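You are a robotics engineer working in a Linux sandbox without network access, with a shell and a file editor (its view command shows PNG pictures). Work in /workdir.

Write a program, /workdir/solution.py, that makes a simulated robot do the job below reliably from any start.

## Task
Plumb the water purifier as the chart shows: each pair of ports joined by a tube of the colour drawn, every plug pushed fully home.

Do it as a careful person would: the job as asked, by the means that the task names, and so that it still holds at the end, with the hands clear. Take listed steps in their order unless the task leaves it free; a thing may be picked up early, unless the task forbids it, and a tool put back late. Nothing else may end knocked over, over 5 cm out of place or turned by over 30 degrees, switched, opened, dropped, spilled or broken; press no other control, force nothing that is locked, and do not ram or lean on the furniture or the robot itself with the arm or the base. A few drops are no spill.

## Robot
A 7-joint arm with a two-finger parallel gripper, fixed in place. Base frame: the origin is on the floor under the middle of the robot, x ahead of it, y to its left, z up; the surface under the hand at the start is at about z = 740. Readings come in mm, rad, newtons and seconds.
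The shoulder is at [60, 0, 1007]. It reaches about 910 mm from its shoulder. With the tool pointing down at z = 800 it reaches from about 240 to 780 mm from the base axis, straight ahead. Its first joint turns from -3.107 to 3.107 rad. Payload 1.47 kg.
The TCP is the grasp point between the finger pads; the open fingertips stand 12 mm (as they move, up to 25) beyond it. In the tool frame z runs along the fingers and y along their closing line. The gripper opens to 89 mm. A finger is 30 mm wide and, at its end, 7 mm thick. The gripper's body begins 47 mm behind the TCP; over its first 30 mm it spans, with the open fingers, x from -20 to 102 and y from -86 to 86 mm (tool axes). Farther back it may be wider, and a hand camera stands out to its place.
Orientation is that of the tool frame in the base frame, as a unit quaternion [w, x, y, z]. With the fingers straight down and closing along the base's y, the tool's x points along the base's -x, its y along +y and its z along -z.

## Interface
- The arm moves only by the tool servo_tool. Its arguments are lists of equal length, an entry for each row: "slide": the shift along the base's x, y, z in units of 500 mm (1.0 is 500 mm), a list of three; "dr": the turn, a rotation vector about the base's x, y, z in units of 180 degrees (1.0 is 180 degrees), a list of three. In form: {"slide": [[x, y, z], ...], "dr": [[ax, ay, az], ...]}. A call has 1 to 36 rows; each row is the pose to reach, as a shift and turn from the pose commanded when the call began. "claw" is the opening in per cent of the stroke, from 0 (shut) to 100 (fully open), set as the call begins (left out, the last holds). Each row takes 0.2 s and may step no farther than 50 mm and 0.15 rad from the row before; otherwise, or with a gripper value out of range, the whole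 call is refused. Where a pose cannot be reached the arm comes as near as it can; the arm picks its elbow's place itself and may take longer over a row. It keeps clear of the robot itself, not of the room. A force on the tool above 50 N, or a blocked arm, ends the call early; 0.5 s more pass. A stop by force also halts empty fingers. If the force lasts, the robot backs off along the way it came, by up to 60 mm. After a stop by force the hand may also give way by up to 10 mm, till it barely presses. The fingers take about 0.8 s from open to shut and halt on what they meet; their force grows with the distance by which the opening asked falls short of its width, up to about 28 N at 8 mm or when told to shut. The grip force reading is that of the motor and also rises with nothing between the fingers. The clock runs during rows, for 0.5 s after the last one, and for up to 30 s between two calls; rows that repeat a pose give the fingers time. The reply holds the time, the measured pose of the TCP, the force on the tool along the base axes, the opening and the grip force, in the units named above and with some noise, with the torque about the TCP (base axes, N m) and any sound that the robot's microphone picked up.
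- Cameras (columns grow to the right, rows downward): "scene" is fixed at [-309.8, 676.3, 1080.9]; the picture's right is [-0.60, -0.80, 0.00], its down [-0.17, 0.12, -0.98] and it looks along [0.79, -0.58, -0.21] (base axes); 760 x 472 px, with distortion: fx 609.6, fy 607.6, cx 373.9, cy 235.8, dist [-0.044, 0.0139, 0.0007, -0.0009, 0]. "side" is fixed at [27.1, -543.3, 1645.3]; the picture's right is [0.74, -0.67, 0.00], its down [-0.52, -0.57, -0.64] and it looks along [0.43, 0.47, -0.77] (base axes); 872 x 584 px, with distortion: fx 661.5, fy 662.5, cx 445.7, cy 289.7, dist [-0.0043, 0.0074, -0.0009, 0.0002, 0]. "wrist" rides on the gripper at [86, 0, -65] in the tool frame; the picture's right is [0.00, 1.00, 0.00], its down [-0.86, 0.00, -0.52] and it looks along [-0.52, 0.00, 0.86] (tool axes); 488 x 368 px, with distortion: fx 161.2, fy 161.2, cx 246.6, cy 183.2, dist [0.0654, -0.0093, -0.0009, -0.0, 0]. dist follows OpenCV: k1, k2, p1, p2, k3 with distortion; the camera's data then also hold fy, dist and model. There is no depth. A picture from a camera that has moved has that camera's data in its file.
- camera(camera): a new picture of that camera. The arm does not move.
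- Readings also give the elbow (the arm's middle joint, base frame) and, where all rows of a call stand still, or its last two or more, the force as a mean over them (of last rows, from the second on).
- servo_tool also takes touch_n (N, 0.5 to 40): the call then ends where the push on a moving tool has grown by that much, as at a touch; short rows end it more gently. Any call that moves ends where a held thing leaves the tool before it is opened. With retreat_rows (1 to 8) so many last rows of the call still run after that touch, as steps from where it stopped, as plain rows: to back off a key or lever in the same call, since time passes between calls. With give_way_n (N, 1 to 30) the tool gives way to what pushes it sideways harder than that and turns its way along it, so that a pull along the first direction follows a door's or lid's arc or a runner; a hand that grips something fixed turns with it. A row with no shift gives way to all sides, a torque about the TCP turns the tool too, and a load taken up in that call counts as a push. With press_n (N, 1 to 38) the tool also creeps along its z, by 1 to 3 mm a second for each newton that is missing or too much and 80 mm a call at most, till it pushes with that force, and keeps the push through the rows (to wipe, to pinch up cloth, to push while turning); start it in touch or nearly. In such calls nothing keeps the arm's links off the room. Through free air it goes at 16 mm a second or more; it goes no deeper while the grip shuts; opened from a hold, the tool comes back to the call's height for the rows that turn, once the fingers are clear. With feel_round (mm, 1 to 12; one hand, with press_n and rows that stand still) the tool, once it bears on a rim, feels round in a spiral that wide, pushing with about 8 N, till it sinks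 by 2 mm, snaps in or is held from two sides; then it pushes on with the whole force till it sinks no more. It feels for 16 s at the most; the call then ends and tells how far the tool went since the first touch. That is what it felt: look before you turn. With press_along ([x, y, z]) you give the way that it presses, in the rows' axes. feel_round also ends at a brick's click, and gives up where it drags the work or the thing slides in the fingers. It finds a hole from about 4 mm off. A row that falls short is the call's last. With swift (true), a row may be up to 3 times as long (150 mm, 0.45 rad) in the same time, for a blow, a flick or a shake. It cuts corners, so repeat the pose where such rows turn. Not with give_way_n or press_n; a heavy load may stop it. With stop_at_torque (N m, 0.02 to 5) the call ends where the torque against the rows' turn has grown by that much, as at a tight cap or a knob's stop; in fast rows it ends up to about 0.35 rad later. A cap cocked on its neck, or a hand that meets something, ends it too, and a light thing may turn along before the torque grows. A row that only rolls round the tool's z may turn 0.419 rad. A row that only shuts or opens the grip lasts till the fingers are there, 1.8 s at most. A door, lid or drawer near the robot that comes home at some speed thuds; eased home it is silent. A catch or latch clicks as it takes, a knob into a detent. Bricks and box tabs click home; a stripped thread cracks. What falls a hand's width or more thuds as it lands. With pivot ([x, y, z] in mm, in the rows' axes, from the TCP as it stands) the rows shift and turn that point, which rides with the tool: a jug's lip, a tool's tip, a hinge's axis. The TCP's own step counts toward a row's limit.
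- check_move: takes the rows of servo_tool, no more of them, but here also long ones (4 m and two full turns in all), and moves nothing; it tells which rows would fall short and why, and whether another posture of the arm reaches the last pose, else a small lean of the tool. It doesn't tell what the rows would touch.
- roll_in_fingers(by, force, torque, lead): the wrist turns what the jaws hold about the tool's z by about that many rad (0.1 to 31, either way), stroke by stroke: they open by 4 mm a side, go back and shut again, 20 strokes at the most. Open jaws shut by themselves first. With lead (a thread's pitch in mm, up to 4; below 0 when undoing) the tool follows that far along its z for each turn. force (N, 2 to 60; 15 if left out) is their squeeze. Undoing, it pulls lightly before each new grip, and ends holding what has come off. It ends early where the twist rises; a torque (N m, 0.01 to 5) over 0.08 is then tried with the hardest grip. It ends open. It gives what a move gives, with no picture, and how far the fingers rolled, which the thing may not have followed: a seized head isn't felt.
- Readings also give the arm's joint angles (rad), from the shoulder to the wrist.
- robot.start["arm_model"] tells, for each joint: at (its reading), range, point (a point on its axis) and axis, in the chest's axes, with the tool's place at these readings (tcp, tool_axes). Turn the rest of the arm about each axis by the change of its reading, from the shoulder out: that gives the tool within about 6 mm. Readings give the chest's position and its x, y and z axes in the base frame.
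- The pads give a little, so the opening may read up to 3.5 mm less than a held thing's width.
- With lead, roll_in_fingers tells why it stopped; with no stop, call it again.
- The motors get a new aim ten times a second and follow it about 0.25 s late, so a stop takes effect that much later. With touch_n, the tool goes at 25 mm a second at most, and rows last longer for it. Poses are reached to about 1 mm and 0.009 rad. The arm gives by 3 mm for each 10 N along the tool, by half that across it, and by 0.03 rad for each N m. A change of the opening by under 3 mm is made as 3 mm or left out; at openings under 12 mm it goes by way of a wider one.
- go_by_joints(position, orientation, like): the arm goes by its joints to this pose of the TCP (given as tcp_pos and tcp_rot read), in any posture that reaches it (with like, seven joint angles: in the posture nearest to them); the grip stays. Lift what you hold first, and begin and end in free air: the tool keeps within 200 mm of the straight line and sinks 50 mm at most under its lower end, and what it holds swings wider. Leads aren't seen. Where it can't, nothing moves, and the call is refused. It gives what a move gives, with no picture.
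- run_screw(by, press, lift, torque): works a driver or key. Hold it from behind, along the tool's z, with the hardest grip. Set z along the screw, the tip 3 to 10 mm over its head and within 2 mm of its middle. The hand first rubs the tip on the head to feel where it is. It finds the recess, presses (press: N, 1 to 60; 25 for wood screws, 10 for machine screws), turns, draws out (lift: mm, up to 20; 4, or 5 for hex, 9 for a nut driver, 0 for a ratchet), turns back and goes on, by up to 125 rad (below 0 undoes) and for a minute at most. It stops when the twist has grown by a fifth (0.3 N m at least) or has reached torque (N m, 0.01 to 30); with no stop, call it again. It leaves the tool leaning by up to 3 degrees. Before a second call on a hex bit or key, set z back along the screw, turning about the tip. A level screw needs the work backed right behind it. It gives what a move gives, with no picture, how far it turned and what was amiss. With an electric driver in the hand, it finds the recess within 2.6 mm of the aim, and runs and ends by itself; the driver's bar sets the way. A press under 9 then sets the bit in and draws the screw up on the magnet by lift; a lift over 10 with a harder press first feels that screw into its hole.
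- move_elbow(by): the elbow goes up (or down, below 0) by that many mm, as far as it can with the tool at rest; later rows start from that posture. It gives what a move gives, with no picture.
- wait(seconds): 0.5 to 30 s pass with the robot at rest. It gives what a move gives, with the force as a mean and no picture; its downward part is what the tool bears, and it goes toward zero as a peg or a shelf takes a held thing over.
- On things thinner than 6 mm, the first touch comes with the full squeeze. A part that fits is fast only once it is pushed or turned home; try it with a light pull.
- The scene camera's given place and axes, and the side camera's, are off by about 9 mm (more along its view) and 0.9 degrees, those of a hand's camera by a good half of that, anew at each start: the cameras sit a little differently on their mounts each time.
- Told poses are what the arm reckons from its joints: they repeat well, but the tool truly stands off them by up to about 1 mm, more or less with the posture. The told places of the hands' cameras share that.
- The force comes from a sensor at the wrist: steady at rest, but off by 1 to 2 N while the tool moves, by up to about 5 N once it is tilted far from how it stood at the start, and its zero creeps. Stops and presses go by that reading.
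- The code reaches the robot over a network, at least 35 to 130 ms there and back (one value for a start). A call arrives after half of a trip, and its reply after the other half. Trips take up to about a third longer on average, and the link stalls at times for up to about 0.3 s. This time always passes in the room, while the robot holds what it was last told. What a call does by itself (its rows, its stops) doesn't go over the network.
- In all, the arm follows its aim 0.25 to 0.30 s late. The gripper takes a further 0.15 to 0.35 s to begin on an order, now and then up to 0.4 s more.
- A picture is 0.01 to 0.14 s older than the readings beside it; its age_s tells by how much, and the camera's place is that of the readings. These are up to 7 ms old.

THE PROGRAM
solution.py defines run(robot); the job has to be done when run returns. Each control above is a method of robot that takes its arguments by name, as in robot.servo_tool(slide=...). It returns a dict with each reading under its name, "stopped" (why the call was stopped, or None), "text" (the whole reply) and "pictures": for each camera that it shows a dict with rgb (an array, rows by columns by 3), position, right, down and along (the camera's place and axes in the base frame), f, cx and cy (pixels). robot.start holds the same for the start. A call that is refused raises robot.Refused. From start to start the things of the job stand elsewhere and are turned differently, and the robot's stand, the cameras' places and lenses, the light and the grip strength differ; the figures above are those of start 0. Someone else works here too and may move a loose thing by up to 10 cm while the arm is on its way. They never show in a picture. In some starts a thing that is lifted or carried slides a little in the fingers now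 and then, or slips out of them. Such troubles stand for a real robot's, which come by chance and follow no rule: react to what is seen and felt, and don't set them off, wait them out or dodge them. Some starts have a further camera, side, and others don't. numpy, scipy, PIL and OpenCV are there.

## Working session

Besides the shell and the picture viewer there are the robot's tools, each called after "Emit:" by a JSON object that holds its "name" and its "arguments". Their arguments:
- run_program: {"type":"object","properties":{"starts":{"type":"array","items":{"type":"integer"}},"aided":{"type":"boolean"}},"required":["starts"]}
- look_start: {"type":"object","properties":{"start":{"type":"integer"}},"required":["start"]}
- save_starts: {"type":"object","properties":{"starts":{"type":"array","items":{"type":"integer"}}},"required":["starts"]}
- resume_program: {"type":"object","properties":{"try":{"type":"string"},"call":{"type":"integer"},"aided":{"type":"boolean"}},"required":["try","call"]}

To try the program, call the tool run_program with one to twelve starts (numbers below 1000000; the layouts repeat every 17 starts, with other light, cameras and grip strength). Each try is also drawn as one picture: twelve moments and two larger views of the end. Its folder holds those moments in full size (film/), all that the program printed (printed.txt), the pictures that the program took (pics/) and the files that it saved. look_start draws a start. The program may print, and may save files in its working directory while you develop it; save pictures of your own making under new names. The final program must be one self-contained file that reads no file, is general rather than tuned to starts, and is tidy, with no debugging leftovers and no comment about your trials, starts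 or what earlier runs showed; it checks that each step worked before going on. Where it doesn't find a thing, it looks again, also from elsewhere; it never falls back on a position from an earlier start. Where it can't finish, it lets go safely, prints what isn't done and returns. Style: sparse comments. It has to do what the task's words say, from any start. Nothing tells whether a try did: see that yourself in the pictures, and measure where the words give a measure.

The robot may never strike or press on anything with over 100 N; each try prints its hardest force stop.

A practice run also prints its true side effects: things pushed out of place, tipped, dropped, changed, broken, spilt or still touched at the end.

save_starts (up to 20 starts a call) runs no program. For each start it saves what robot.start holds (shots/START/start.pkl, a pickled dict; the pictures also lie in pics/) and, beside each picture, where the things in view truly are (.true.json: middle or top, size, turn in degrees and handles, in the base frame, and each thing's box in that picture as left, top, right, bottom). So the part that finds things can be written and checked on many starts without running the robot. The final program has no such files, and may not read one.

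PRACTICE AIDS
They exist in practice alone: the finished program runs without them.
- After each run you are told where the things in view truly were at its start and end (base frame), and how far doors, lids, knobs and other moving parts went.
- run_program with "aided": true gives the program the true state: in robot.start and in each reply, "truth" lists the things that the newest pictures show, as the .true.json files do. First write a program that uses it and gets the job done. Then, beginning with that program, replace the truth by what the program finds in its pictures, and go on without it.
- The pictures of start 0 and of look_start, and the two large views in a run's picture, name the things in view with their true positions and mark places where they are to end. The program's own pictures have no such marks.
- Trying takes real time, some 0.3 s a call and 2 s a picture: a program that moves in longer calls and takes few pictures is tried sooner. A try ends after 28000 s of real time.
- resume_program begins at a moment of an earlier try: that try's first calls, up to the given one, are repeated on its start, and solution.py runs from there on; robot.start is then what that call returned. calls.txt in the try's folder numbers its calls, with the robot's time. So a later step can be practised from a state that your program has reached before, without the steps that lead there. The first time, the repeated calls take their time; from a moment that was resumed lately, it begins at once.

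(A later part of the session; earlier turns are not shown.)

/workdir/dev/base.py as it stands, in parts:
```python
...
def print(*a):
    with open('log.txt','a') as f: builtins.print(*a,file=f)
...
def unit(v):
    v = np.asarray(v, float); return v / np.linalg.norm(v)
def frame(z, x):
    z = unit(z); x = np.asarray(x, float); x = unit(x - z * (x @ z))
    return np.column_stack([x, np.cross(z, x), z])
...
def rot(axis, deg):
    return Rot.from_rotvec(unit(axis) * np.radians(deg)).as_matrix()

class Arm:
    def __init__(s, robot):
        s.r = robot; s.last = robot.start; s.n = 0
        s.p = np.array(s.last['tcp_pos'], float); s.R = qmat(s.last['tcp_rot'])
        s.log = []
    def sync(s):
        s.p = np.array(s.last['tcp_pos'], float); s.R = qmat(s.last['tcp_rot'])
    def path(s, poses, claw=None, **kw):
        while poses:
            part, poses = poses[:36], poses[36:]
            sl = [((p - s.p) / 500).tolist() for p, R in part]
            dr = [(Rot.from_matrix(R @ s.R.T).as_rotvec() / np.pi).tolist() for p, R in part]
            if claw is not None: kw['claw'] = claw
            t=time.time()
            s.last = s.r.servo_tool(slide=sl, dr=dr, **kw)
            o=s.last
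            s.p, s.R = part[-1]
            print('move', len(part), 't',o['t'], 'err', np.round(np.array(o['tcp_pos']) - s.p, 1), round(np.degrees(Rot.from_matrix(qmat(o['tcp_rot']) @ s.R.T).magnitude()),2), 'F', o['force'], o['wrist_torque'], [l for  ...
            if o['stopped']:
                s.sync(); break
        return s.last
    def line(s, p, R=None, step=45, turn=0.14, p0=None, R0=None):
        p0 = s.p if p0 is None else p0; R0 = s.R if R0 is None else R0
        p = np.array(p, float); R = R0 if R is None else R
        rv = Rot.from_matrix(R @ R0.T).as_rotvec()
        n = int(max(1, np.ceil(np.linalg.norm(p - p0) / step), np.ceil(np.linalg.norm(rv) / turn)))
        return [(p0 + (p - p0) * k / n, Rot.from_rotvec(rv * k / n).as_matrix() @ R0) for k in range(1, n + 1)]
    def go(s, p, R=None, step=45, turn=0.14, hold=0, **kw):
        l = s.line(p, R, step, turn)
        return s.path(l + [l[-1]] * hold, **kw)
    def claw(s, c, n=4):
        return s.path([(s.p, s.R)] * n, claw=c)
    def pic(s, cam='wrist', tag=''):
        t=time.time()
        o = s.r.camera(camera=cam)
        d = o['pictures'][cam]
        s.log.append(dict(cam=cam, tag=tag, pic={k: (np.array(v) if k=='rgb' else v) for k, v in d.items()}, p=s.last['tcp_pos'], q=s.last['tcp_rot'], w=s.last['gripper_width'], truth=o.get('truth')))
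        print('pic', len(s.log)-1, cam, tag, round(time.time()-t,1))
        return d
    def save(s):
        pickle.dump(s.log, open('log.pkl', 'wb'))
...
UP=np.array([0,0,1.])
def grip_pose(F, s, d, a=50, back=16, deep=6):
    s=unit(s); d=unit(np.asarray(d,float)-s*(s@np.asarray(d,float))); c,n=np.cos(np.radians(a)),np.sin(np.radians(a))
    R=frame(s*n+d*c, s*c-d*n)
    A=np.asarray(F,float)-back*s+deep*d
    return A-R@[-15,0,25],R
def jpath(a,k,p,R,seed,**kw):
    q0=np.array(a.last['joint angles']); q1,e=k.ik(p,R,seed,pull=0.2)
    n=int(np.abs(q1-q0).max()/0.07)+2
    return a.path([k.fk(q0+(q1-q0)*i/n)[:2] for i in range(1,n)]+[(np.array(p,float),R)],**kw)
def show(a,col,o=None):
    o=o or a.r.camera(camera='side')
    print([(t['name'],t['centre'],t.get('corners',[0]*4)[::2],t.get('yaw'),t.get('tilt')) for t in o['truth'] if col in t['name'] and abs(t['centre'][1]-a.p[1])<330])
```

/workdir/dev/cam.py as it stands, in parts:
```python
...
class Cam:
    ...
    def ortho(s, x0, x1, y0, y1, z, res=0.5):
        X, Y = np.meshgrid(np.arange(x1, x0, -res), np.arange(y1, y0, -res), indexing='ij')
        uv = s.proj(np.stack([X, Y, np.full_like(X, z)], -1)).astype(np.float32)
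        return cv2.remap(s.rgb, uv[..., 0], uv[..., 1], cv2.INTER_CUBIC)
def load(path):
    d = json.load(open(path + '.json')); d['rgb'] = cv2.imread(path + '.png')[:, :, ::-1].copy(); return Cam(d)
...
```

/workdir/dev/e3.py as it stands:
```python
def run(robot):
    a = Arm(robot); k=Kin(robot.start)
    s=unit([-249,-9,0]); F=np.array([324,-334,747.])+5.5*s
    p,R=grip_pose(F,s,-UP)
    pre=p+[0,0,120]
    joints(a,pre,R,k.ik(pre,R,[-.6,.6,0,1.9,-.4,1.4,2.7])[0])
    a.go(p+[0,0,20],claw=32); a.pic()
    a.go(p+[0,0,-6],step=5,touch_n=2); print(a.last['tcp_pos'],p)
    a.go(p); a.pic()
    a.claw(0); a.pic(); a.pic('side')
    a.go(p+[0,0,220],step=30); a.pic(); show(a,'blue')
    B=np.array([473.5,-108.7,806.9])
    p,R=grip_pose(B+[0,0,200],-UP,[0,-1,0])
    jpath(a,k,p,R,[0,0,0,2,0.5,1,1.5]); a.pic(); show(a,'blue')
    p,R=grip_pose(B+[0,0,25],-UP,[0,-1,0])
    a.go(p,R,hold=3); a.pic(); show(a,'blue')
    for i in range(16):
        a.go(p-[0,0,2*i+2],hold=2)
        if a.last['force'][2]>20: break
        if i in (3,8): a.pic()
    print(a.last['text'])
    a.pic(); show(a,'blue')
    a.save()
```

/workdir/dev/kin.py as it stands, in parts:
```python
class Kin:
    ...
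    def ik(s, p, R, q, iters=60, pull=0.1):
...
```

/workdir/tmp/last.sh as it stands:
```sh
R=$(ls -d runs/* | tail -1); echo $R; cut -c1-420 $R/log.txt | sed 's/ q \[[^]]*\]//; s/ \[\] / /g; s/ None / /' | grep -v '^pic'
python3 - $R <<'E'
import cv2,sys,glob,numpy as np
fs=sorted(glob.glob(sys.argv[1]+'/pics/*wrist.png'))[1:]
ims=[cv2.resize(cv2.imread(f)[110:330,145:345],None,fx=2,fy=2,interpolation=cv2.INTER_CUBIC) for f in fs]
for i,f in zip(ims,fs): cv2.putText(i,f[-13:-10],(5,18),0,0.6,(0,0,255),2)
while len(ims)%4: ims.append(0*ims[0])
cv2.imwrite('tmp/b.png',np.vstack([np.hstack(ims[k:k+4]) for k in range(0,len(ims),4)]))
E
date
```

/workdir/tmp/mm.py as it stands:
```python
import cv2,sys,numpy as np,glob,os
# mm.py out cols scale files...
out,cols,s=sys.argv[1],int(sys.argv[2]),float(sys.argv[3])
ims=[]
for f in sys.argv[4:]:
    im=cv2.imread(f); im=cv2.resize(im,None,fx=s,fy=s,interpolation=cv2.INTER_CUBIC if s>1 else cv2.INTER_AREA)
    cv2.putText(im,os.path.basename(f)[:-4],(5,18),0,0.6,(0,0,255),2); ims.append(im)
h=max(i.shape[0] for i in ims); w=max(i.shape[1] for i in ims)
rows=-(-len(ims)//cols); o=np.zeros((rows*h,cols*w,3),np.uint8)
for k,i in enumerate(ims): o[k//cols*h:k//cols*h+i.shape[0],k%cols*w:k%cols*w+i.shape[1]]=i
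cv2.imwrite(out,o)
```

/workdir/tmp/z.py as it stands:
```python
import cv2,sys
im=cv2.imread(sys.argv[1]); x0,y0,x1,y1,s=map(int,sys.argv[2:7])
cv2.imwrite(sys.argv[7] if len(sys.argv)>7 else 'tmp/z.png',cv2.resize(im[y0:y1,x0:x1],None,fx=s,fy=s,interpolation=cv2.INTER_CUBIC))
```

Emit:
{"name": "run_program", "arguments": {"starts": [0], "aided": true}}

```text
start 0: the program crashed; ended at 15 s after 13 calls; force stops 0; side effects: purifier plug membrane out is still touched; picture: runs/006_start0/film.png
truly, at the start (base frame, mm): red tube middle [455.0, 270.0, 745.0]; red tube plug middle [331.0, 270.0, 747.0], turned -90.0 degrees; red tube plug middle [579.0, 270.0, 747.0], turned -90.0 degrees; white tube middle [443.0, -273.0, 749.0]; white tube plug middle [320.0, -291.0, 747.0], turned 99.0 degrees; white tube plug middle [564.0, -245.0, 747.0], turned 85.0 degrees; white tube middle [524.0, 342.0, 745.0]; white tube plug middle [401.0, 321.0, 747.0], turned -81.0 degrees; white tube plug middle [647.0, 364.0, 747.0], turned -80.0 degrees; white tube middle [409.0, 348.0, 747.0]; white tube plug middle [288.0, 317.0, 747.0], turned -76.0 degrees; white tube plug middle [529.0, 381.0, 747.0], turned -74.0 degrees; blue tube middle [449.0, -329.0, 745.0]; blue tube plug middle [324.0, -334.0, 747.0], turned -88.0 degrees; blue tube plug middle [573.0, -325.0, 747.0], turned -88.0 degrees; blue tube middle [478.0, 371.0, 746.0]
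truly, at the end (base frame, mm): red tube middle [455.0, 270.0, 745.0]; red tube plug middle [331.0, 270.0, 747.0], turned -90.0 degrees; red tube plug middle [579.0, 270.0, 747.0], turned -90.0 degrees; white tube middle [443.0, -273.0, 749.0]; white tube plug middle [320.0, -291.0, 747.0], turned 99.0 degrees; white tube middle [524.0, 342.0, 745.0]; white tube plug middle [401.0, 321.0, 747.0], turned -81.0 degrees; white tube plug middle [647.0, 364.0, 747.0], turned -80.0 degrees; white tube middle [409.0, 348.0, 747.0]; white tube plug middle [288.0, 317.0, 747.0], turned -76.0 degrees; white tube plug middle [529.0, 381.0, 747.0], turned -74.0 degrees; blue tube middle [429.0, -330.0, 914.0]; blue tube plug middle [325.0, -334.0, 967.0], turned -88.0 degrees; blue tube plug middle [507.0, -327.0, 819.0], turned -89.0 degrees; blue tube middle [478.0, 371.0, 746.0]; blue tube plug middle [367.0, 427.0, 747.0], turned -117.0 degrees
Traceback (most recent call last):
  File "solution.py", line 125, in run
    jpath(a,k,p,R,[0,0,0,2,0.5,1,1.5]); a.pic(); show(a,'blue')
    ~~~~~^^^^^^^^^^^^^^^^^^^^^^^^^^^^^
  File "solution.py", line 81, in jpath
    return a.path([k.fk(q0+(q1-q0)*i/n)[:2] for i in range(1,n)]+[(np.array(p,float),R)],**kw)
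           ~~~~~~^^^^^^^^^^^^^^^^^^^^^^^^^^^^^^^^^^^^^^^^^^^^^^^^^^^^^^^^^^^^^^^^^^^^^^^^^^^^^
  File "solution.py", line 32, in path
    s.last = s.r.servo_tool(slide=sl, dr=dr, **kw)
             ~~~~~~~~~~~~~~^^^^^^^^^^^^^^^^^^^^^^^
Refused: row 36 steps farther than a row can; nothing moved
```

```bash
cd /workdir; bash tmp/last.sh
```

```text
runs/006_start0
joints 6.1 [343.3, -333.3, 888.3] [-0.546, 0.534, -0.063, 1.656, -0.452, 1.695, 2.613] 6.3
move 3 t 7.8 err [-0.3  0.1 -0.2] 0.17 F [-0.5, -0.1, -0.2] [-0.02, -0.02, -0.03] w 28.8 0.1 2.6
move 6 t 9.9 err [ 0.1 -0.   4.6] 0.17 F [-0.5, 0.2, 0.9] [0.03, 0.04, -0.05] w 28.8 0.2 stopped in row 6: the force on the tool changed by as much as was asked; the commanded pose now lies on the row's line, as far along as the tool got 3.4
[344.1, -333.3, 767.2] [ 343.99623935 -333.27724436  768.56035689]
move 1 t 10.7 err [-0.1 -0.1 -0.2] 0.0 F [-0.4, -0.3, -0.4] [0.0, 0.03, -0.05] w 28.8 0.1 1.4
move 4 t 12.6 err [-0.2 -0.  -0.3] 0.0 F [-0.4, -0.3, -0.4] [0.0, 0.04, -0.05] w 13.6 27.1 3.1
move 8 t 15.1 err [-0.2 -0.1  0. ] 0.11 F [-0.5, 0.3, -0.8] [-0.07, 0.03, 0.01] w 13.6 27.7 6.7
[('blue tube', [430.0, -330.0, 915.0], [[501.0, -328.0, 838.0], [343.0, -333.0, 968.0]], None, None), ('blue tube plug', [325.0, -334.0, 967.0], [0, 0], -88.0, 90), ('blue tube plug', [511.0, -327.0, 822.0], [0, 0], -89.0, 33)]
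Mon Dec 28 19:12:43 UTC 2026
```

View /workdir/tmp/b.png

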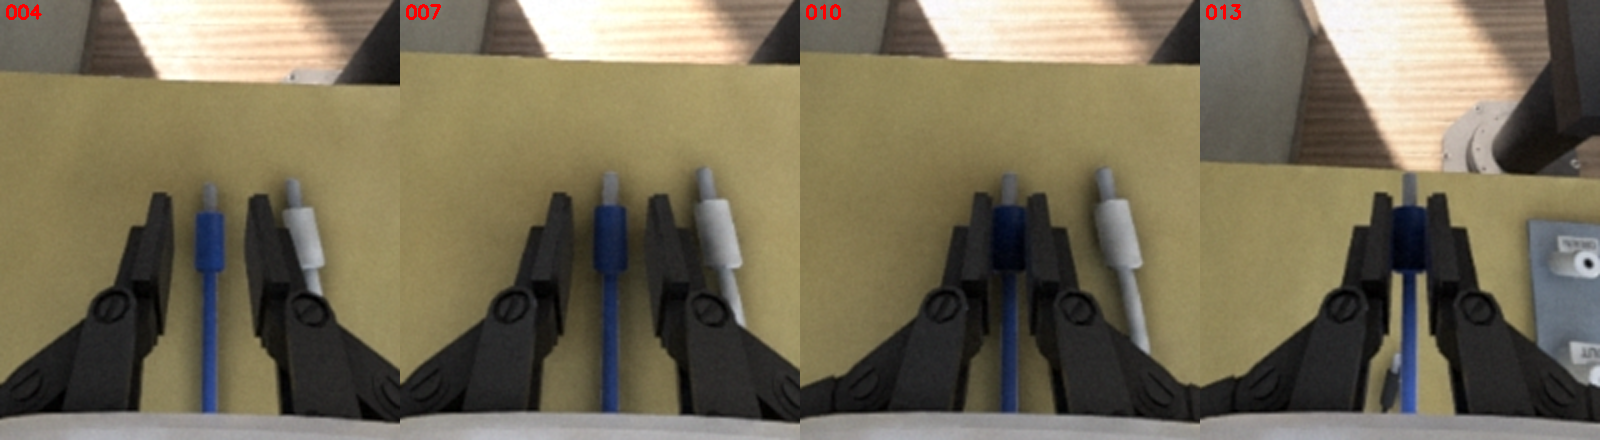

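```bash
cd /workdir; sed -i "s/part, poses = poses\[:36\], poses\[36:\]/m=min([36]+[i for i,(p,R) in enumerate(poses) if Rot.from_matrix(R@s.R.T).magnitude()>2.4]); part, poses = poses[:m], poses[m:]/" dev/base.py; cat dev/base.py dev/kin.py dev/e3.py > solution.py
```

```text
(no output)
```

Emit:
{"name": "resume_program", "arguments": {"try": "runs/006_start0", "call": 0, "aided": true}}

```text
refused: call: 1 to 12 in that try
```

Emit:
{"name": "run_program", "arguments": {"starts": [0], "aided": true}}

```text
start 0: the program crashed; ended at 15 s after 13 calls; force stops 0; side effects: purifier plug membrane out is still touched; picture: runs/007_start0/film.png
truly, at the start (base frame, mm): red tube middle [455.0, 270.0, 745.0]; red tube plug middle [331.0, 270.0, 747.0], turned -90.0 degrees; red tube plug middle [579.0, 270.0, 747.0], turned -90.0 degrees; white tube middle [443.0, -273.0, 749.0]; white tube plug middle [320.0, -291.0, 747.0], turned 99.0 degrees; white tube plug middle [564.0, -245.0, 747.0], turned 85.0 degrees; white tube middle [524.0, 342.0, 745.0]; white tube plug middle [401.0, 321.0, 747.0], turned -81.0 degrees; white tube plug middle [647.0, 364.0, 747.0], turned -80.0 degrees; white tube middle [409.0, 348.0, 747.0]; white tube plug middle [288.0, 317.0, 747.0], turned -76.0 degrees; white tube plug middle [529.0, 381.0, 747.0], turned -74.0 degrees; blue tube middle [449.0, -329.0, 745.0]; blue tube plug middle [324.0, -334.0, 747.0], turned -88.0 degrees; blue tube plug middle [573.0, -325.0, 747.0], turned -88.0 degrees; blue tube middle [478.0, 371.0, 746.0]
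truly, at the end (base frame, mm): red tube middle [455.0, 270.0, 745.0]; red tube plug middle [331.0, 270.0, 747.0], turned -90.0 degrees; red tube plug middle [579.0, 270.0, 747.0], turned -90.0 degrees; white tube middle [443.0, -273.0, 749.0]; white tube plug middle [320.0, -291.0, 747.0], turned 99.0 degrees; white tube middle [524.0, 342.0, 745.0]; white tube plug middle [401.0, 321.0, 747.0], turned -81.0 degrees; white tube plug middle [647.0, 364.0, 747.0], turned -80.0 degrees; white tube middle [409.0, 348.0, 747.0]; white tube plug middle [288.0, 317.0, 747.0], turned -76.0 degrees; white tube plug middle [529.0, 381.0, 747.0], turned -74.0 degrees; blue tube middle [428.0, -330.0, 911.0]; blue tube plug middle [325.0, -334.0, 967.0], turned -88.0 degrees; blue tube plug middle [506.0, -327.0, 816.0], turned -88.0 degrees; blue tube middle [478.0, 371.0, 746.0]; blue tube plug middle [367.0, 427.0, 747.0], turned -117.0 degrees
Traceback (most recent call last):
  File "solution.py", line 125, in run
    jpath(a,k,p,R,[0,0,0,2,0.5,1,1.5]); a.pic(); show(a,'blue')
    ~~~~~^^^^^^^^^^^^^^^^^^^^^^^^^^^^^
  File "solution.py", line 81, in jpath
    return a.path([k.fk(q0+(q1-q0)*i/n)[:2] for i in range(1,n)]+[(np.array(p,float),R)],**kw)
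           ~~~~~~^^^^^^^^^^^^^^^^^^^^^^^^^^^^^^^^^^^^^^^^^^^^^^^^^^^^^^^^^^^^^^^^^^^^^^^^^^^^^
  File "solution.py", line 32, in path
    s.last = s.r.servo_tool(slide=sl, dr=dr, **kw)
             ~~~~~~~~~~~~~~^^^^^^^^^^^^^^^^^^^^^^^
Refused: row 36 steps farther than a row can; nothing moved
```

```bash
cd /workdir; bash tmp/last.sh | tail -n +9
```

```text
[('blue tube', [430.0, -330.0, 912.0], [[500.0, -327.0, 835.0], [343.0, -334.0, 967.0]], None, None), ('blue tube plug', [325.0, -334.0, 967.0], [0, 0], -88.0, 92), ('blue tube plug', [510.0, -327.0, 819.0], [0, 0], -88.0, 33)]
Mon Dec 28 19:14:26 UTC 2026
```

View /workdir/tmp/b.png

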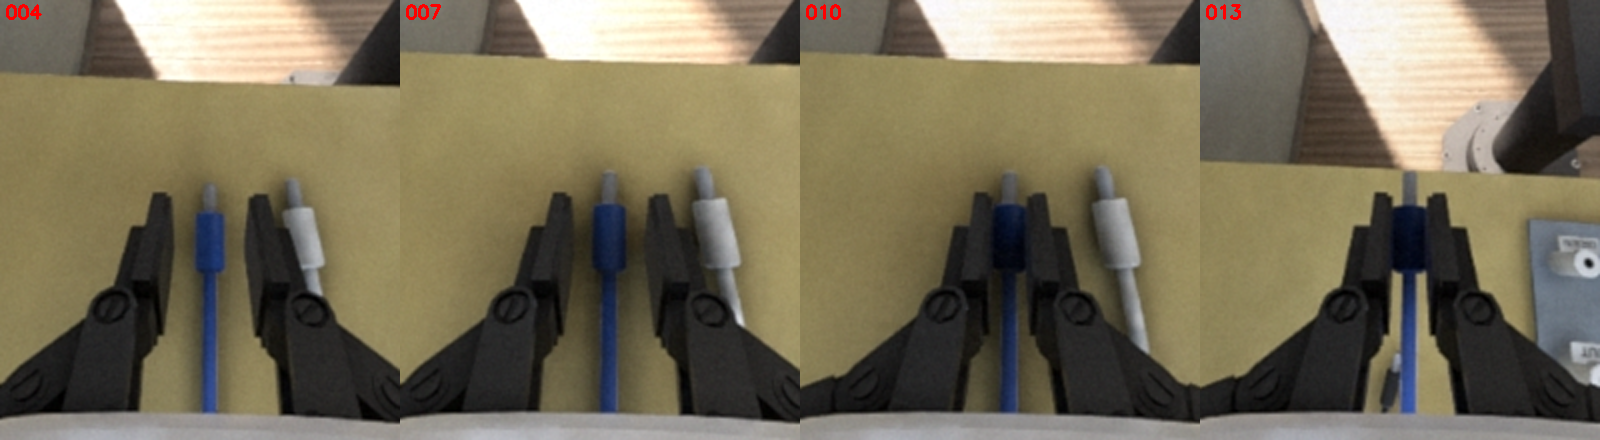

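```bash
cd /workdir; cat > tmp/t.py <<'E'
exec(open('dev/base.py').read()); exec(open('dev/kin.py').read())
np.set_printoptions(precision=2,suppress=True)
s=pickle.load(open('shots/0/start.pkl','rb')); k=Kin(s)
B=np.array([473.5,-108.7,806.9])
p,R=grip_pose(B+[0,0,200],-UP,[0,-1,0]); print(p,R)
print(k.ik(p,R,[0,0,0,2,0.5,1,1.5],pull=.2),k.ik(p,R,[0,0,0,2,0.5,1,-1.5],pull=.2))
E
python3 tmp/t.py; grep -o 'q \[[^]]*\]' runs/007_start0/log.txt; grep -n "m=min" solution.py | cut -c1-60
```

```text
[ 473.5   -87.14 1032.41] [[ 0.    1.    0.  ]
 [ 0.77  0.   -0.64]
 [-0.64  0.   -0.77]]
(array([-2.68, -1.99,  0.14,  2.16,  1.44,  2.34,  3.02]), np.float64(0.5194805904283105)) (array([ 0.14, -0.17,  0.  ,  2.15, -0.71,  1.35, -1.2 ]), np.float64(1.1027533274620747e-15))
q [-0.55, 0.71, -0.07, 1.68, -0.44, 1.51, 2.69]
q [-0.57, 0.75, -0.05, 1.68, -0.45, 1.48, 2.72]
q [-0.57, 0.75, -0.05, 1.68, -0.45, 1.48, 2.72]
q [-0.57, 0.75, -0.05, 1.68, -0.45, 1.48, 2.72]
q [-0.53, 0.43, -0.07, 1.53, -0.48, 1.9, 2.52]
27:            m=min([36]+[i for i,(p,R) in enumerate(poses)
```

```bash
cd /workdir; cat > dev/e3.py <<'E'
def run(robot):
    a = Arm(robot); k=Kin(pickle.load(open('/workdir/shots/0/start.pkl','rb'))) if 'arm_model' not in robot.start else Kin(robot.start)
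    print(robot.start.keys())
    B=np.array([473.5,-108.7,806.9])
    p,R=grip_pose(B+[0,0,200],-UP,[0,-1,0])
    jpath(a,k,p,R,[0,0,0,2,0.5,1,-1.5]); a.pic(); show(a,'blue')
    p,R=grip_pose(B+[0,0,25],-UP,[0,-1,0])
    a.go(p,R,hold=3); a.pic(); show(a,'blue')
    for i in range(16):
        a.go(p-[0,0,2*i+2],hold=2)
        if a.last['force'][2]>20: break
        if i in (3,8): a.pic()
    print(a.last['text'])
    a.pic(); show(a,'blue')
    a.save()
E
cat dev/base.py dev/kin.py dev/e3.py > solution.py; cat runs/007_start0/calls.txt
```

```text
1 6.1 s go_by_joints
2 7.9 s servo_tool
3 8.0 s camera
4 9.9 s servo_tool
5 10.7 s servo_tool
6 10.8 s camera
7 12.7 s servo_tool
8 12.7 s camera
9 12.8 s camera
10 15.1 s servo_tool
11 15.2 s camera
12 15.3 s camera
```

Emit:
{"name": "resume_program", "arguments": {"try": "runs/007_start0", "call": 10, "aided": true}}

```text
start 0: the program ran to its end; ended at 50 s after 27 calls; force stops 0; side effects: purifier plug membrane out is still touched; picture: runs/008_start0/film.png
truly, at the start (base frame, mm): red tube middle [455.0, 270.0, 745.0]; red tube plug middle [331.0, 270.0, 747.0], turned -90.0 degrees; red tube plug middle [579.0, 270.0, 747.0], turned -90.0 degrees; white tube middle [443.0, -273.0, 749.0]; white tube plug middle [320.0, -291.0, 747.0], turned 99.0 degrees; white tube plug middle [564.0, -245.0, 747.0], turned 85.0 degrees; white tube middle [524.0, 342.0, 745.0]; white tube plug middle [401.0, 321.0, 747.0], turned -81.0 degrees; white tube plug middle [647.0, 364.0, 747.0], turned -80.0 degrees; white tube middle [409.0, 348.0, 747.0]; white tube plug middle [288.0, 317.0, 747.0], turned -76.0 degrees; white tube plug middle [529.0, 381.0, 747.0], turned -74.0 degrees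; blue tube middle [449.0, -329.0, 745.0]; blue tube plug middle [324.0, -334.0, 747.0], turned -88.0 degrees; blue tube plug middle [573.0, -325.0, 747.0], turned -88.0 degrees; blue tube middle [478.0, 371.0, 746.0]
truly, at the end (base frame, mm): red tube middle [455.0, 270.0, 745.0]; red tube plug middle [331.0, 270.0, 747.0], turned -90.0 degrees; red tube plug middle [579.0, 270.0, 747.0], turned -90.0 degrees; white tube middle [443.0, -273.0, 749.0]; white tube plug middle [320.0, -291.0, 747.0], turned 99.0 degrees; white tube plug middle [564.0, -245.0, 747.0], turned 85.0 degrees; white tube middle [524.0, 342.0, 745.0]; white tube plug middle [401.0, 321.0, 747.0], turned -81.0 degrees; white tube plug middle [647.0, 364.0, 747.0], turned -80.0 degrees; white tube middle [409.0, 348.0, 747.0]; white tube plug middle [288.0, 317.0, 747.0], turned -76.0 degrees; white tube plug middle [529.0, 381.0, 747.0], turned -74.0 degrees; blue tube middle [415.0, -145.0, 889.0]; blue tube plug middle [475.0, -110.0, 817.0], turned 179.0 degrees; blue tube plug middle [313.0, -199.0, 883.0], turned 88.0 degrees; blue tube middle [478.0, 371.0, 746.0]
```

```bash
cd /workdir; bash tmp/last.sh
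```

```text
runs/008_start0
dict_keys(['stopped', 'text', 't', 'tcp_pos', 'tcp_rot', 'force', 'wrist_torque', 'gripper_width', 'finger_force', 'joint angles', 'elbow', "joints allow a turn about the tool's z of", 'chest position', 'chest axes', 'truth', 'pictures', 'arm_model'])
move 30 t 21.8 err [-0.6  0.2  0.3] 0.17 F [-0.4, 0.3, -0.8] [-0.12, 0.01, 0.03] w 13.6 27.5 25.5
move 25 t 27.4 err [-0.4  0.3  0.2] 0.05 F [-0.4, 0.0, -0.5] [-0.02, -0.06, 0.03] w 13.6 27.8 17.5
[('blue tube', [404.0, -109.0, 1080.0], [[308.0, -99.0, 1069.0], [474.0, -109.0, 1032.0]], None, None), ('blue tube plug', [474.0, -108.0, 1013.0], [0, 0], 179.0, 2), ('blue tube plug', [292.0, -98.0, 1061.0], [0, 0], -6.0, 64)]
move 7 t 29.6 err [-0.3  0.4  0.6] 0.13 F [-0.4, 0.0, -0.3] [0.0, -0.05, 0.03] w 13.6 28.2 7.3
[('blue tube', [421.0, -158.0, 909.0], [[474.0, -108.0, 857.0], [345.0, -222.0, 906.0]], None, None), ('blue tube plug', [474.0, -108.0, 839.0], [0, 0], 179.0, 2), ('blue tube plug', [332.0, -233.0, 900.0], [0, 0], 109.0, 70)]
move 3 t 31.1 err [-0.2  0.3  0.8] 0.13 F [-0.6, 0.1, -0.2] [0.01, -0.09, 0.04] w 13.6 27.8 5.0
move 3 t 32.3 err [0.  0.4 0.8] 0.13 F [-0.5, 0.2, -0.3] [0.0, -0.06, 0.04] w 13.6 27.7 4.0
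move 3 t 33.5 err [0.  0.4 0.7] 0.13 F [-0.5, 0.0, -0.5] [-0.01, -0.08, 0.05] w 13.6 28.1 3.8
move 3 t 34.7 err [-0.1  0.3  0.5] 0.13 F [-0.5, -0.1, -0.1] [0.04, -0.07, 0.04] w 13.6 27.7 3.7
move 3 t 36.0 err [0.1 0.2 0.8] 0.13 F [-0.9, -0.2, -0.2] [0.05, -0.11, 0.09] w 13.6 28.5 3.1
move 3 t 37.3 err [-0.1  0.4  0.3] 0.13 F [-0.5, 0.1, -0.5] [-0.03, -0.07, 0.05] w 13.6 28.2 3.1
move 3 t 38.5 err [0.2 0.1 1.5] 0.15 F [-0.4, -1.1, 2.3] [-0.12, -0.04, 0.02] w 13.6 27.9 3.5
move 3 t 39.7 err [ 0.7 -1.2  1.7] 0.33 F [-0.3, -2.4, 2.6] [-0.19, -0.1, 0.08] w 13.6 27.7 3.8
move 3 t 40.9 err [ 0.7 -1.1  2.7] 0.52 F [-0.8, -2.6, 5.0] [-0.23, -0.04, 0.03] w 13.6 28.1 4.5
move 3 t 42.2 err [ 0.7 -1.2  4.1] 0.72 F [-1.7, -2.4, 8.0] [-0.25, -0.01, 0.01] w 13.6 27.7 4.2
move 3 t 43.4 err [ 0.7 -1.   5.4] 0.86 F [-3.0, -2.1, 11.2] [-0.33, 0.02, 0.0] w 13.6 28.1 4.4
move 3 t 44.6 err [ 0.8 -0.9  3.6] 0.59 F [-2.1, -2.3, 7.8] [-0.26, 0.0, 0.01] w 13.6 27.9 5.3
move 3 t 45.9 err [ 0.9 -0.8  5.5] 0.86 F [-3.3, -1.8, 11.3] [-0.33, 0.05, -0.03] w 13.6 27.7 5.0
move 3 t 47.1 err [ 1.1 -0.7  7.1] 0.93 F [-4.4, -1.5, 14.8] [-0.39, 0.08, -0.05] w 13.6 27.8 5.7
move 3 t 48.3 err [ 1.1 -0.9  8.6] 1.05 F [-5.1, -0.7, 17.5] [-0.41, 0.08, -0.04] w 13.6 28.0 4.9
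move 3 t 49.5 err [ 1.4 -0.9 10.2] 1.27 F [-4.8, -1.7, 21.2] [-0.51, 0.1, -0.06] w 13.6 27.7 3.9
t: 49.5
tcp_pos: [474.9, -88.0, 835.6]
tcp_rot: [0.25, 0.665, 0.659, -0.247]
force: [-4.8, -1.7, 21.2]
mean force: [-5.25, -1.12, 21.06]
wrist_torque: [-0.51, 0.1, -0.06]
gripper_width: 13.6
finger_force: 27.7
joint angles: [-0.295, 0.176, 0.401, 2.346, -0.983, 1.014, -0.749]
elbow: [161.1, -9.3, 1286.9]
joints allow a turn about the tool's z of: [3.84, -2.269]
chest position: [-0.3, -0.1, 1006.8]
chest axes: [[1.0, 0.0, 0.0004], [0.0, 1.0, 0.0], [-0.0004, 0.0, 1.0]]
[('blue tube', [415.0, -145.0, 889.0], [[475.0, -110.0, 835.0], [328.0, -191.0, 889.0]], None, None), ('blue tube plug', [475.0, -110.0, 817.0], [0, 0], 179.0, 0), ('blue tube plug', [313.0, -199.0, 883.0], [0, 0], 88.0, 71)]
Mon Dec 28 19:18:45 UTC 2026
```

View /workdir/tmp/b.png

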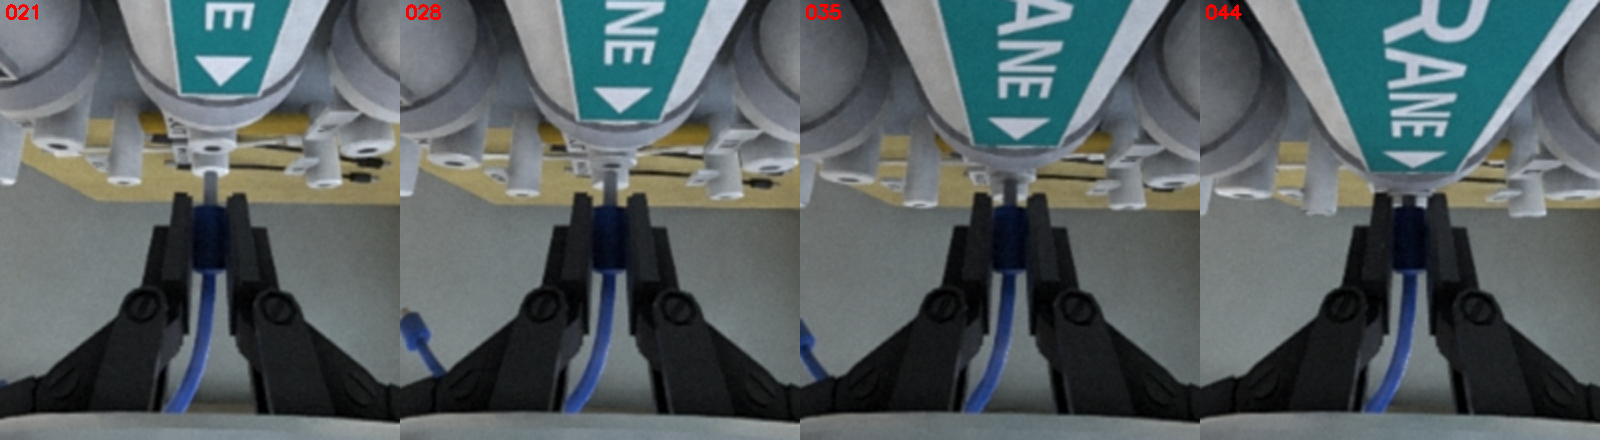

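```bash
cd /workdir; python3 - <<'E'
s=open('/workdir/dev/base.py').read()
s=s.replace("[l for l in o['text'].split('\\n') if 'sound' in l or 'hear' in l]","[l[:150] for l in o['text'].split('\\n') if l.split(':')[0] not in STD and not l.startswith('stopped')]")
s=s.replace("class Arm:","STD=['t','tcp_pos','tcp_rot','force','mean force','wrist_torque','gripper_width','finger_force','joint angles','elbow',\"joints allow a turn about the tool's z of\",'chest position','chest axes']\nclass Arm:")
s+='''
CAM=np.array([91,0,-73.]); 
def look_pose(c,target,yaw=None):
    c=np.array(c,float); al=unit(np.array(target)-c)
    up=UP if yaw is None else rot(UP,yaw)@[1,0,0]
    dn=-unit(up-al*(up@al)); 
    Rc=np.column_stack([np.cross(dn,al),dn,al]); T=np.array([[0,1,0],[-.8562,0,-.5166],[-.5166,0,.8562]]).T
    R=Rot.from_matrix(Rc@T.T).as_matrix()
    return c-R@CAM,R
'''
open('/workdir/dev/base.py','w').write(s)
E
tail -5 runs/008_start0/calls.txt
cat > dev/e3.py <<'E'
def run(robot):
    a = Arm(robot); k=Kin(robot.start)
    B=np.array([473.5,-108.7,806.9])
    p,R=grip_pose(B+[0,0,25-32],-UP,[0,-1,0]); a.p=p; a.R=R
    for i in range(4):
        a.go(p-[0,0,2*i+2],hold=2)
    show(a,'blue')
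    a.go(p+[0,0,11],hold=2); show(a,'blue')
    a.go(p+[0,0,15],hold=2); show(a,'blue')
    a.go(p+[0,0,11]); a.claw(40); show(a,'blue')
    a.go(a.p+[0,60,50]); a.pic(); show(a,'blue')
    for i in range(4):
        a.r.wait(seconds=1); show(a,'blue')
    a.save()
E
cat dev/base.py dev/kin.py dev/e3.py > solution.py
```

```text
33 47.1 s servo_tool
34 48.3 s servo_tool
35 49.5 s servo_tool
36 49.6 s camera
37 49.7 s camera
```

Emit:
{"name": "resume_program", "arguments": {"try": "runs/008_start0", "call": 35, "aided": true}}

```text
start 0: the program ran to its end; ended at 69 s after 23 calls; force stops 0; side effects: none; picture: runs/009_start0/film.png
truly, at the start (base frame, mm): red tube middle [455.0, 270.0, 745.0]; red tube plug middle [331.0, 270.0, 747.0], turned -90.0 degrees; red tube plug middle [579.0, 270.0, 747.0], turned -90.0 degrees; white tube middle [443.0, -273.0, 749.0]; white tube plug middle [320.0, -291.0, 747.0], turned 99.0 degrees; white tube plug middle [564.0, -245.0, 747.0], turned 85.0 degrees; white tube middle [524.0, 342.0, 745.0]; white tube plug middle [401.0, 321.0, 747.0], turned -81.0 degrees; white tube plug middle [647.0, 364.0, 747.0], turned -80.0 degrees; white tube middle [409.0, 348.0, 747.0]; white tube plug middle [288.0, 317.0, 747.0], turned -76.0 degrees; white tube plug middle [529.0, 381.0, 747.0], turned -74.0 degrees; blue tube middle [449.0, -329.0, 745.0]; blue tube plug middle [324.0, -334.0, 747.0], turned -88.0 degrees; blue tube plug middle [573.0, -325.0, 747.0], turned -88.0 degrees; blue tube middle [478.0, 371.0, 746.0]
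truly, at the end (base frame, mm): red tube middle [455.0, 270.0, 745.0]; red tube plug middle [331.0, 270.0, 747.0], turned -90.0 degrees; red tube plug middle [579.0, 270.0, 747.0], turned -90.0 degrees; white tube middle [443.0, -273.0, 749.0]; white tube plug middle [320.0, -291.0, 747.0], turned 99.0 degrees; white tube plug middle [564.0, -245.0, 747.0], turned 85.0 degrees; white tube middle [524.0, 342.0, 745.0]; white tube plug middle [401.0, 321.0, 747.0], turned -81.0 degrees; white tube plug middle [647.0, 364.0, 747.0], turned -80.0 degrees; white tube middle [409.0, 348.0, 747.0]; white tube plug middle [288.0, 317.0, 747.0], turned -76.0 degrees; white tube plug middle [529.0, 381.0, 747.0], turned -74.0 degrees; blue tube middle [344.0, -216.0, 780.0]; blue tube plug middle [439.0, -139.0, 800.0], turned 128.0 degrees; blue tube plug middle [249.0, -290.0, 748.0], turned 104.0 degrees; blue tube middle [478.0, 371.0, 746.0]
```

```bash
cd /workdir; bash tmp/last.sh; R=$(ls -d runs/* | tail -1); python3 tmp/z.py $(ls $R/pics/*side.png | tail -1) 330 230 600 450 4
```

```text
runs/009_start0
move 3 t 50.6 err [ 1.5 -0.8 11.8] 1.47 F [-5.6, -1.3, 24.6] [-0.56, 0.12, -0.06] w 13.6 27.8 3.6
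move 3 t 51.8 err [ 1.8 -0.9 13.4] 1.56 F [-6.9, -1.0, 27.7] [-0.64, 0.14, -0.08] w 14.1 27.8 3.8
move 3 t 53.0 err [ 1.6 -0.6 11.7] 1.47 F [-6.6, -0.9, 25.5] [-0.57, 0.1, -0.08] w 14.1 28.2 4.2
move 3 t 54.2 err [ 1.7 -0.6 13.5] 1.62 F [-7.3, -1.0, 27.8] [-0.62, 0.12, -0.1] w 14.1 27.1 4.0
[('blue tube', [427.0, -160.0, 888.0], [[476.0, -110.0, 834.0], [355.0, -227.0, 888.0]], None, None), ('blue tube plug', [475.0, -110.0, 816.0], [0, 0], 179.0, 1), ('blue tube plug', [343.0, -240.0, 881.0], [0, 0], 115.0, 71)]
move 3 t 55.6 err [ 0.8 -1.  -2.1] 0.28 F [3.9, -2.0, -6.4] [0.1, -0.21, 0.13] w 13.6 27.6 5.5
[('blue tube', [424.0, -160.0, 890.0], [[475.0, -110.0, 837.0], [351.0, -226.0, 888.0]], None, None), ('blue tube plug', [474.0, -110.0, 819.0], [0, 0], 179.0, 1), ('blue tube plug', [339.0, -238.0, 882.0], [0, 0], 113.0, 70)]
move 3 t 56.9 err [-0.2 -0.3 -0. ] 0.17 F [-0.2, -0.4, 0.1] [-0.03, -0.04, 0.02] w 13.6 28.1 3.9
[('blue tube', [422.0, -158.0, 895.0], [[474.0, -109.0, 843.0], [348.0, -223.0, 892.0]], None, None), ('blue tube plug', [474.0, -109.0, 825.0], [0, 0], 179.0, 0), ('blue tube plug', [336.0, -235.0, 885.0], [0, 0], 110.0, 69)]
move 1 t 57.8 err [ 0.7 -0.5  2.4] 0.39 F [0.2, -1.0, 4.3] [-0.14, -0.08, 0.06] w 13.6 27.8 3.9
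move 4 t 60.3 err [ 0.7 -0.4  2.3] 0.39 F [-0.4, 0.0, 0.0] [0.0, -0.03, 0.03] ['heard: thud'] w 35.5 0.0 9.1
[('blue tube', [345.0, -216.0, 780.0], [[425.0, -150.0, 800.0], [263.0, -278.0, 753.0]], None, None), ('blue tube plug', [439.0, -139.0, 800.0], [0, 0], 128.0, 90), ('blue tube plug', [249.0, -290.0, 748.0], [0, 0], 104.0, 74)]
move 2 t 61.5 err [-0.2  0.4  0.4] 0.44 F [-0.3, -0.5, 0.1] [0.05, -0.02, 0.02] w 35.5 0.0 1.5
[('blue tube', [344.0, -216.0, 780.0], [[425.0, -150.0, 800.0], [263.0, -278.0, 753.0]], None, None), ('blue tube plug', [439.0, -139.0, 800.0], [0, 0], 128.0, 90), ('blue tube plug', [249.0, -290.0, 748.0], [0, 0], 104.0, 74)]
[('blue tube', [344.0, -216.0, 780.0], [[425.0, -150.0, 800.0], [263.0, -278.0, 753.0]], None, None), ('blue tube plug', [439.0, -139.0, 800.0], [0, 0], 128.0, 90), ('blue tube plug', [249.0, -290.0, 748.0], [0, 0], 104.0, 74)]
[('blue tube', [344.0, -216.0, 780.0], [[425.0, -150.0, 800.0], [263.0, -278.0, 753.0]], None, None), ('blue tube plug', [439.0, -139.0, 800.0], [0, 0], 128.0, 90), ('blue tube plug', [249.0, -290.0, 748.0], [0, 0], 104.0, 74)]
[('blue tube', [344.0, -216.0, 780.0], [[425.0, -150.0, 800.0], [263.0, -278.0, 753.0]], None, None), ('blue tube plug', [439.0, -139.0, 800.0], [0, 0], 128.0, 90), ('blue tube plug', [249.0, -290.0, 748.0], [0, 0], 104.0, 74)]
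[('blue tube', [344.0, -216.0, 780.0], [[425.0, -150.0, 800.0], [263.0, -278.0, 753.0]], None, None), ('blue tube plug', [439.0, -139.0, 800.0], [0, 0], 128.0, 90), ('blue tube plug', [249.0, -290.0, 748.0], [0, 0], 104.0, 74)]
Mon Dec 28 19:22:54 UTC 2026Traceback (most recent call last):
  File "<stdin>", line 6, in <module>
    return _nx.concatenate(arrs, 0, dtype=dtype, casting=casting)
           ~~~~~~~~~~~~~~~^^^^^^^^^^^^^^^^^^^^^^^^^^^^^^^^^^^^^^^
ValueError: need at least one array to concatenate
```

View /workdir/tmp/z.png

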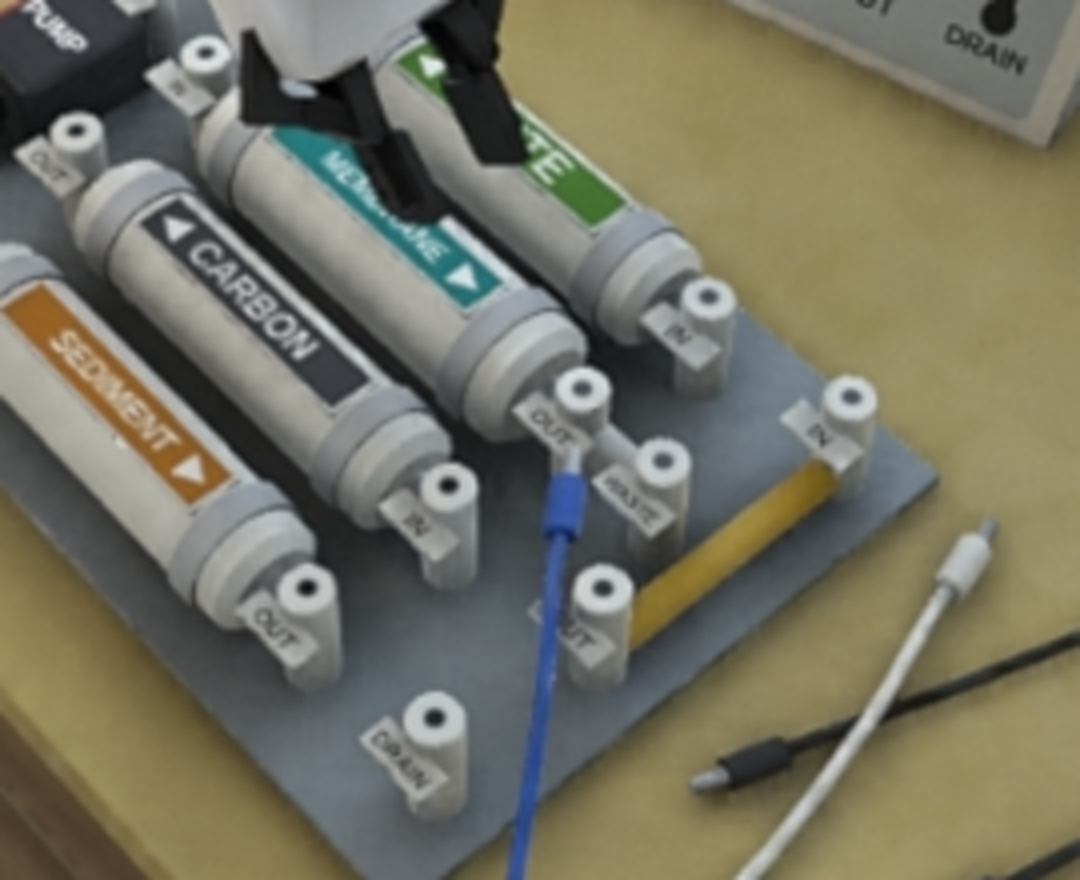

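```bash
cd /workdir; python3 tmp/z.py $(ls runs/008_start0/pics/*side.png | tail -1) 440 290 510 360 10 tmp/z1.png;  python3 tmp/z.py $(ls runs/008_start0/pics/*wrist.png | tail -1) 215 180 285 250 10 tmp/z2.png; python3 tmp/mm.py tmp/z.png 2 1 tmp/z1.png tmp/z2.png; cat > tmp/t.py <<'E'
exec(open('dev/base.py').read()); exec(open('dev/cam.py').read())
import glob
def cal(c):
    c.c=c.c+c.R@[-.97,-.92,-9.8]; c.R=c.R@Rot.from_rotvec([.0055,-.0106,-.0105]).as_matrix(); return c
c=cal(load('runs/007_start0/pics/007_wrist'))
im=c.ortho(295,355,-355,-275,747,0.1)
for x in range(300,355,5): cv2.line(im,(0,int((355-x)*10)),(30,int((355-x)*10)),(255,0,0),1); cv2.putText(im,str(x),(35,int((355-x)*10)+4),0,.4,(255,0,0))
for y in range(-350,-275,5): cv2.line(im,(int((-275-y)*10),0),(int((-275-y)*10),30),(255,0,0),1); cv2.putText(im,str(-y),(int((-275-y)*10)-10,45),0,.4,(255,0,0))
cv2.imwrite('tmp/a.png',im[:,:,::-1])
E
python3 tmp/t.py
```

```text
(no output)
```

View /workdir/tmp/z.png

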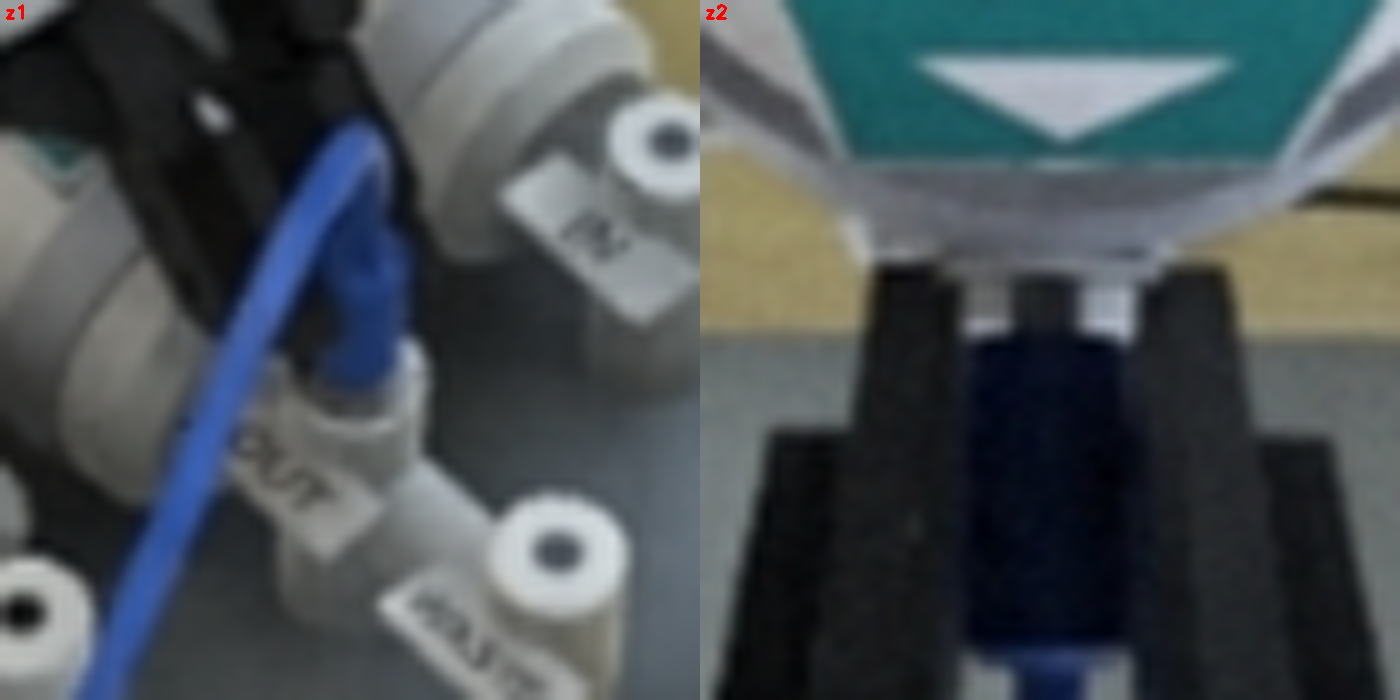

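View /workdir/tmp/a.png

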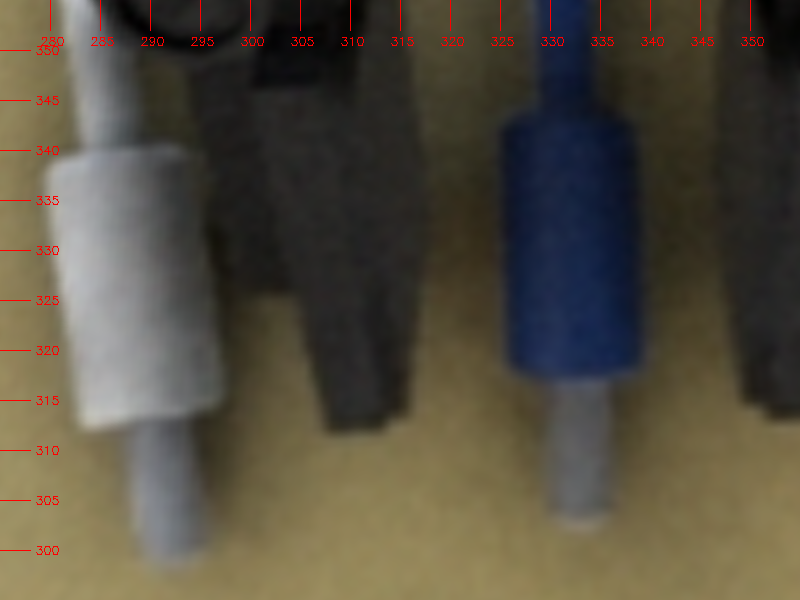

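```bash
cd /workdir
cat > dev/e3.py <<'E'
def run(robot):
    a = Arm(robot); k=Kin(robot.start)
    B=np.array([473.5,-108.7,806.9])
    p,R=grip_pose(B+[0,0,25-32],-UP,[0,-1,0]); a.p=p; a.R=R
    a.go(p+[0.7,-1,9.5],hold=2); show(a,'blue')
    a.claw(40); show(a,'blue'); a.pic()
    S=np.array([474.5,-110,837.])
    R2=rot([1,0,0],-15)@frame([0,0,-1],[0,1,0])
    p2=S+[0,0,6]-R2@[-6,0,25]
    a.go(p2,R2); a.claw(13); a.pic(); show(a,'blue')
    for i in range(14):
        a.go(p2-[0,0,2*i+4],hold=2)
        if a.last['force'][2]>42: break
    a.pic(); show(a,'blue')
    a.go(p2); a.claw(40); a.go(p2+[0,60,30],R); a.pic(); show(a,'blue')
    a.save()
E
cat dev/base.py dev/kin.py dev/e3.py > solution.py; sed -i "s/\[1:\]$//; s/^fs=sorted(glob.glob(sys.argv\[1\]+'\/pics\/\*wrist.png'))/fs=[f for f in sorted(glob.glob(sys.argv[1]+'\/pics\/*wrist.png')) if '000_' not in f]/" tmp/last.sh
```

```text
(no output)
```

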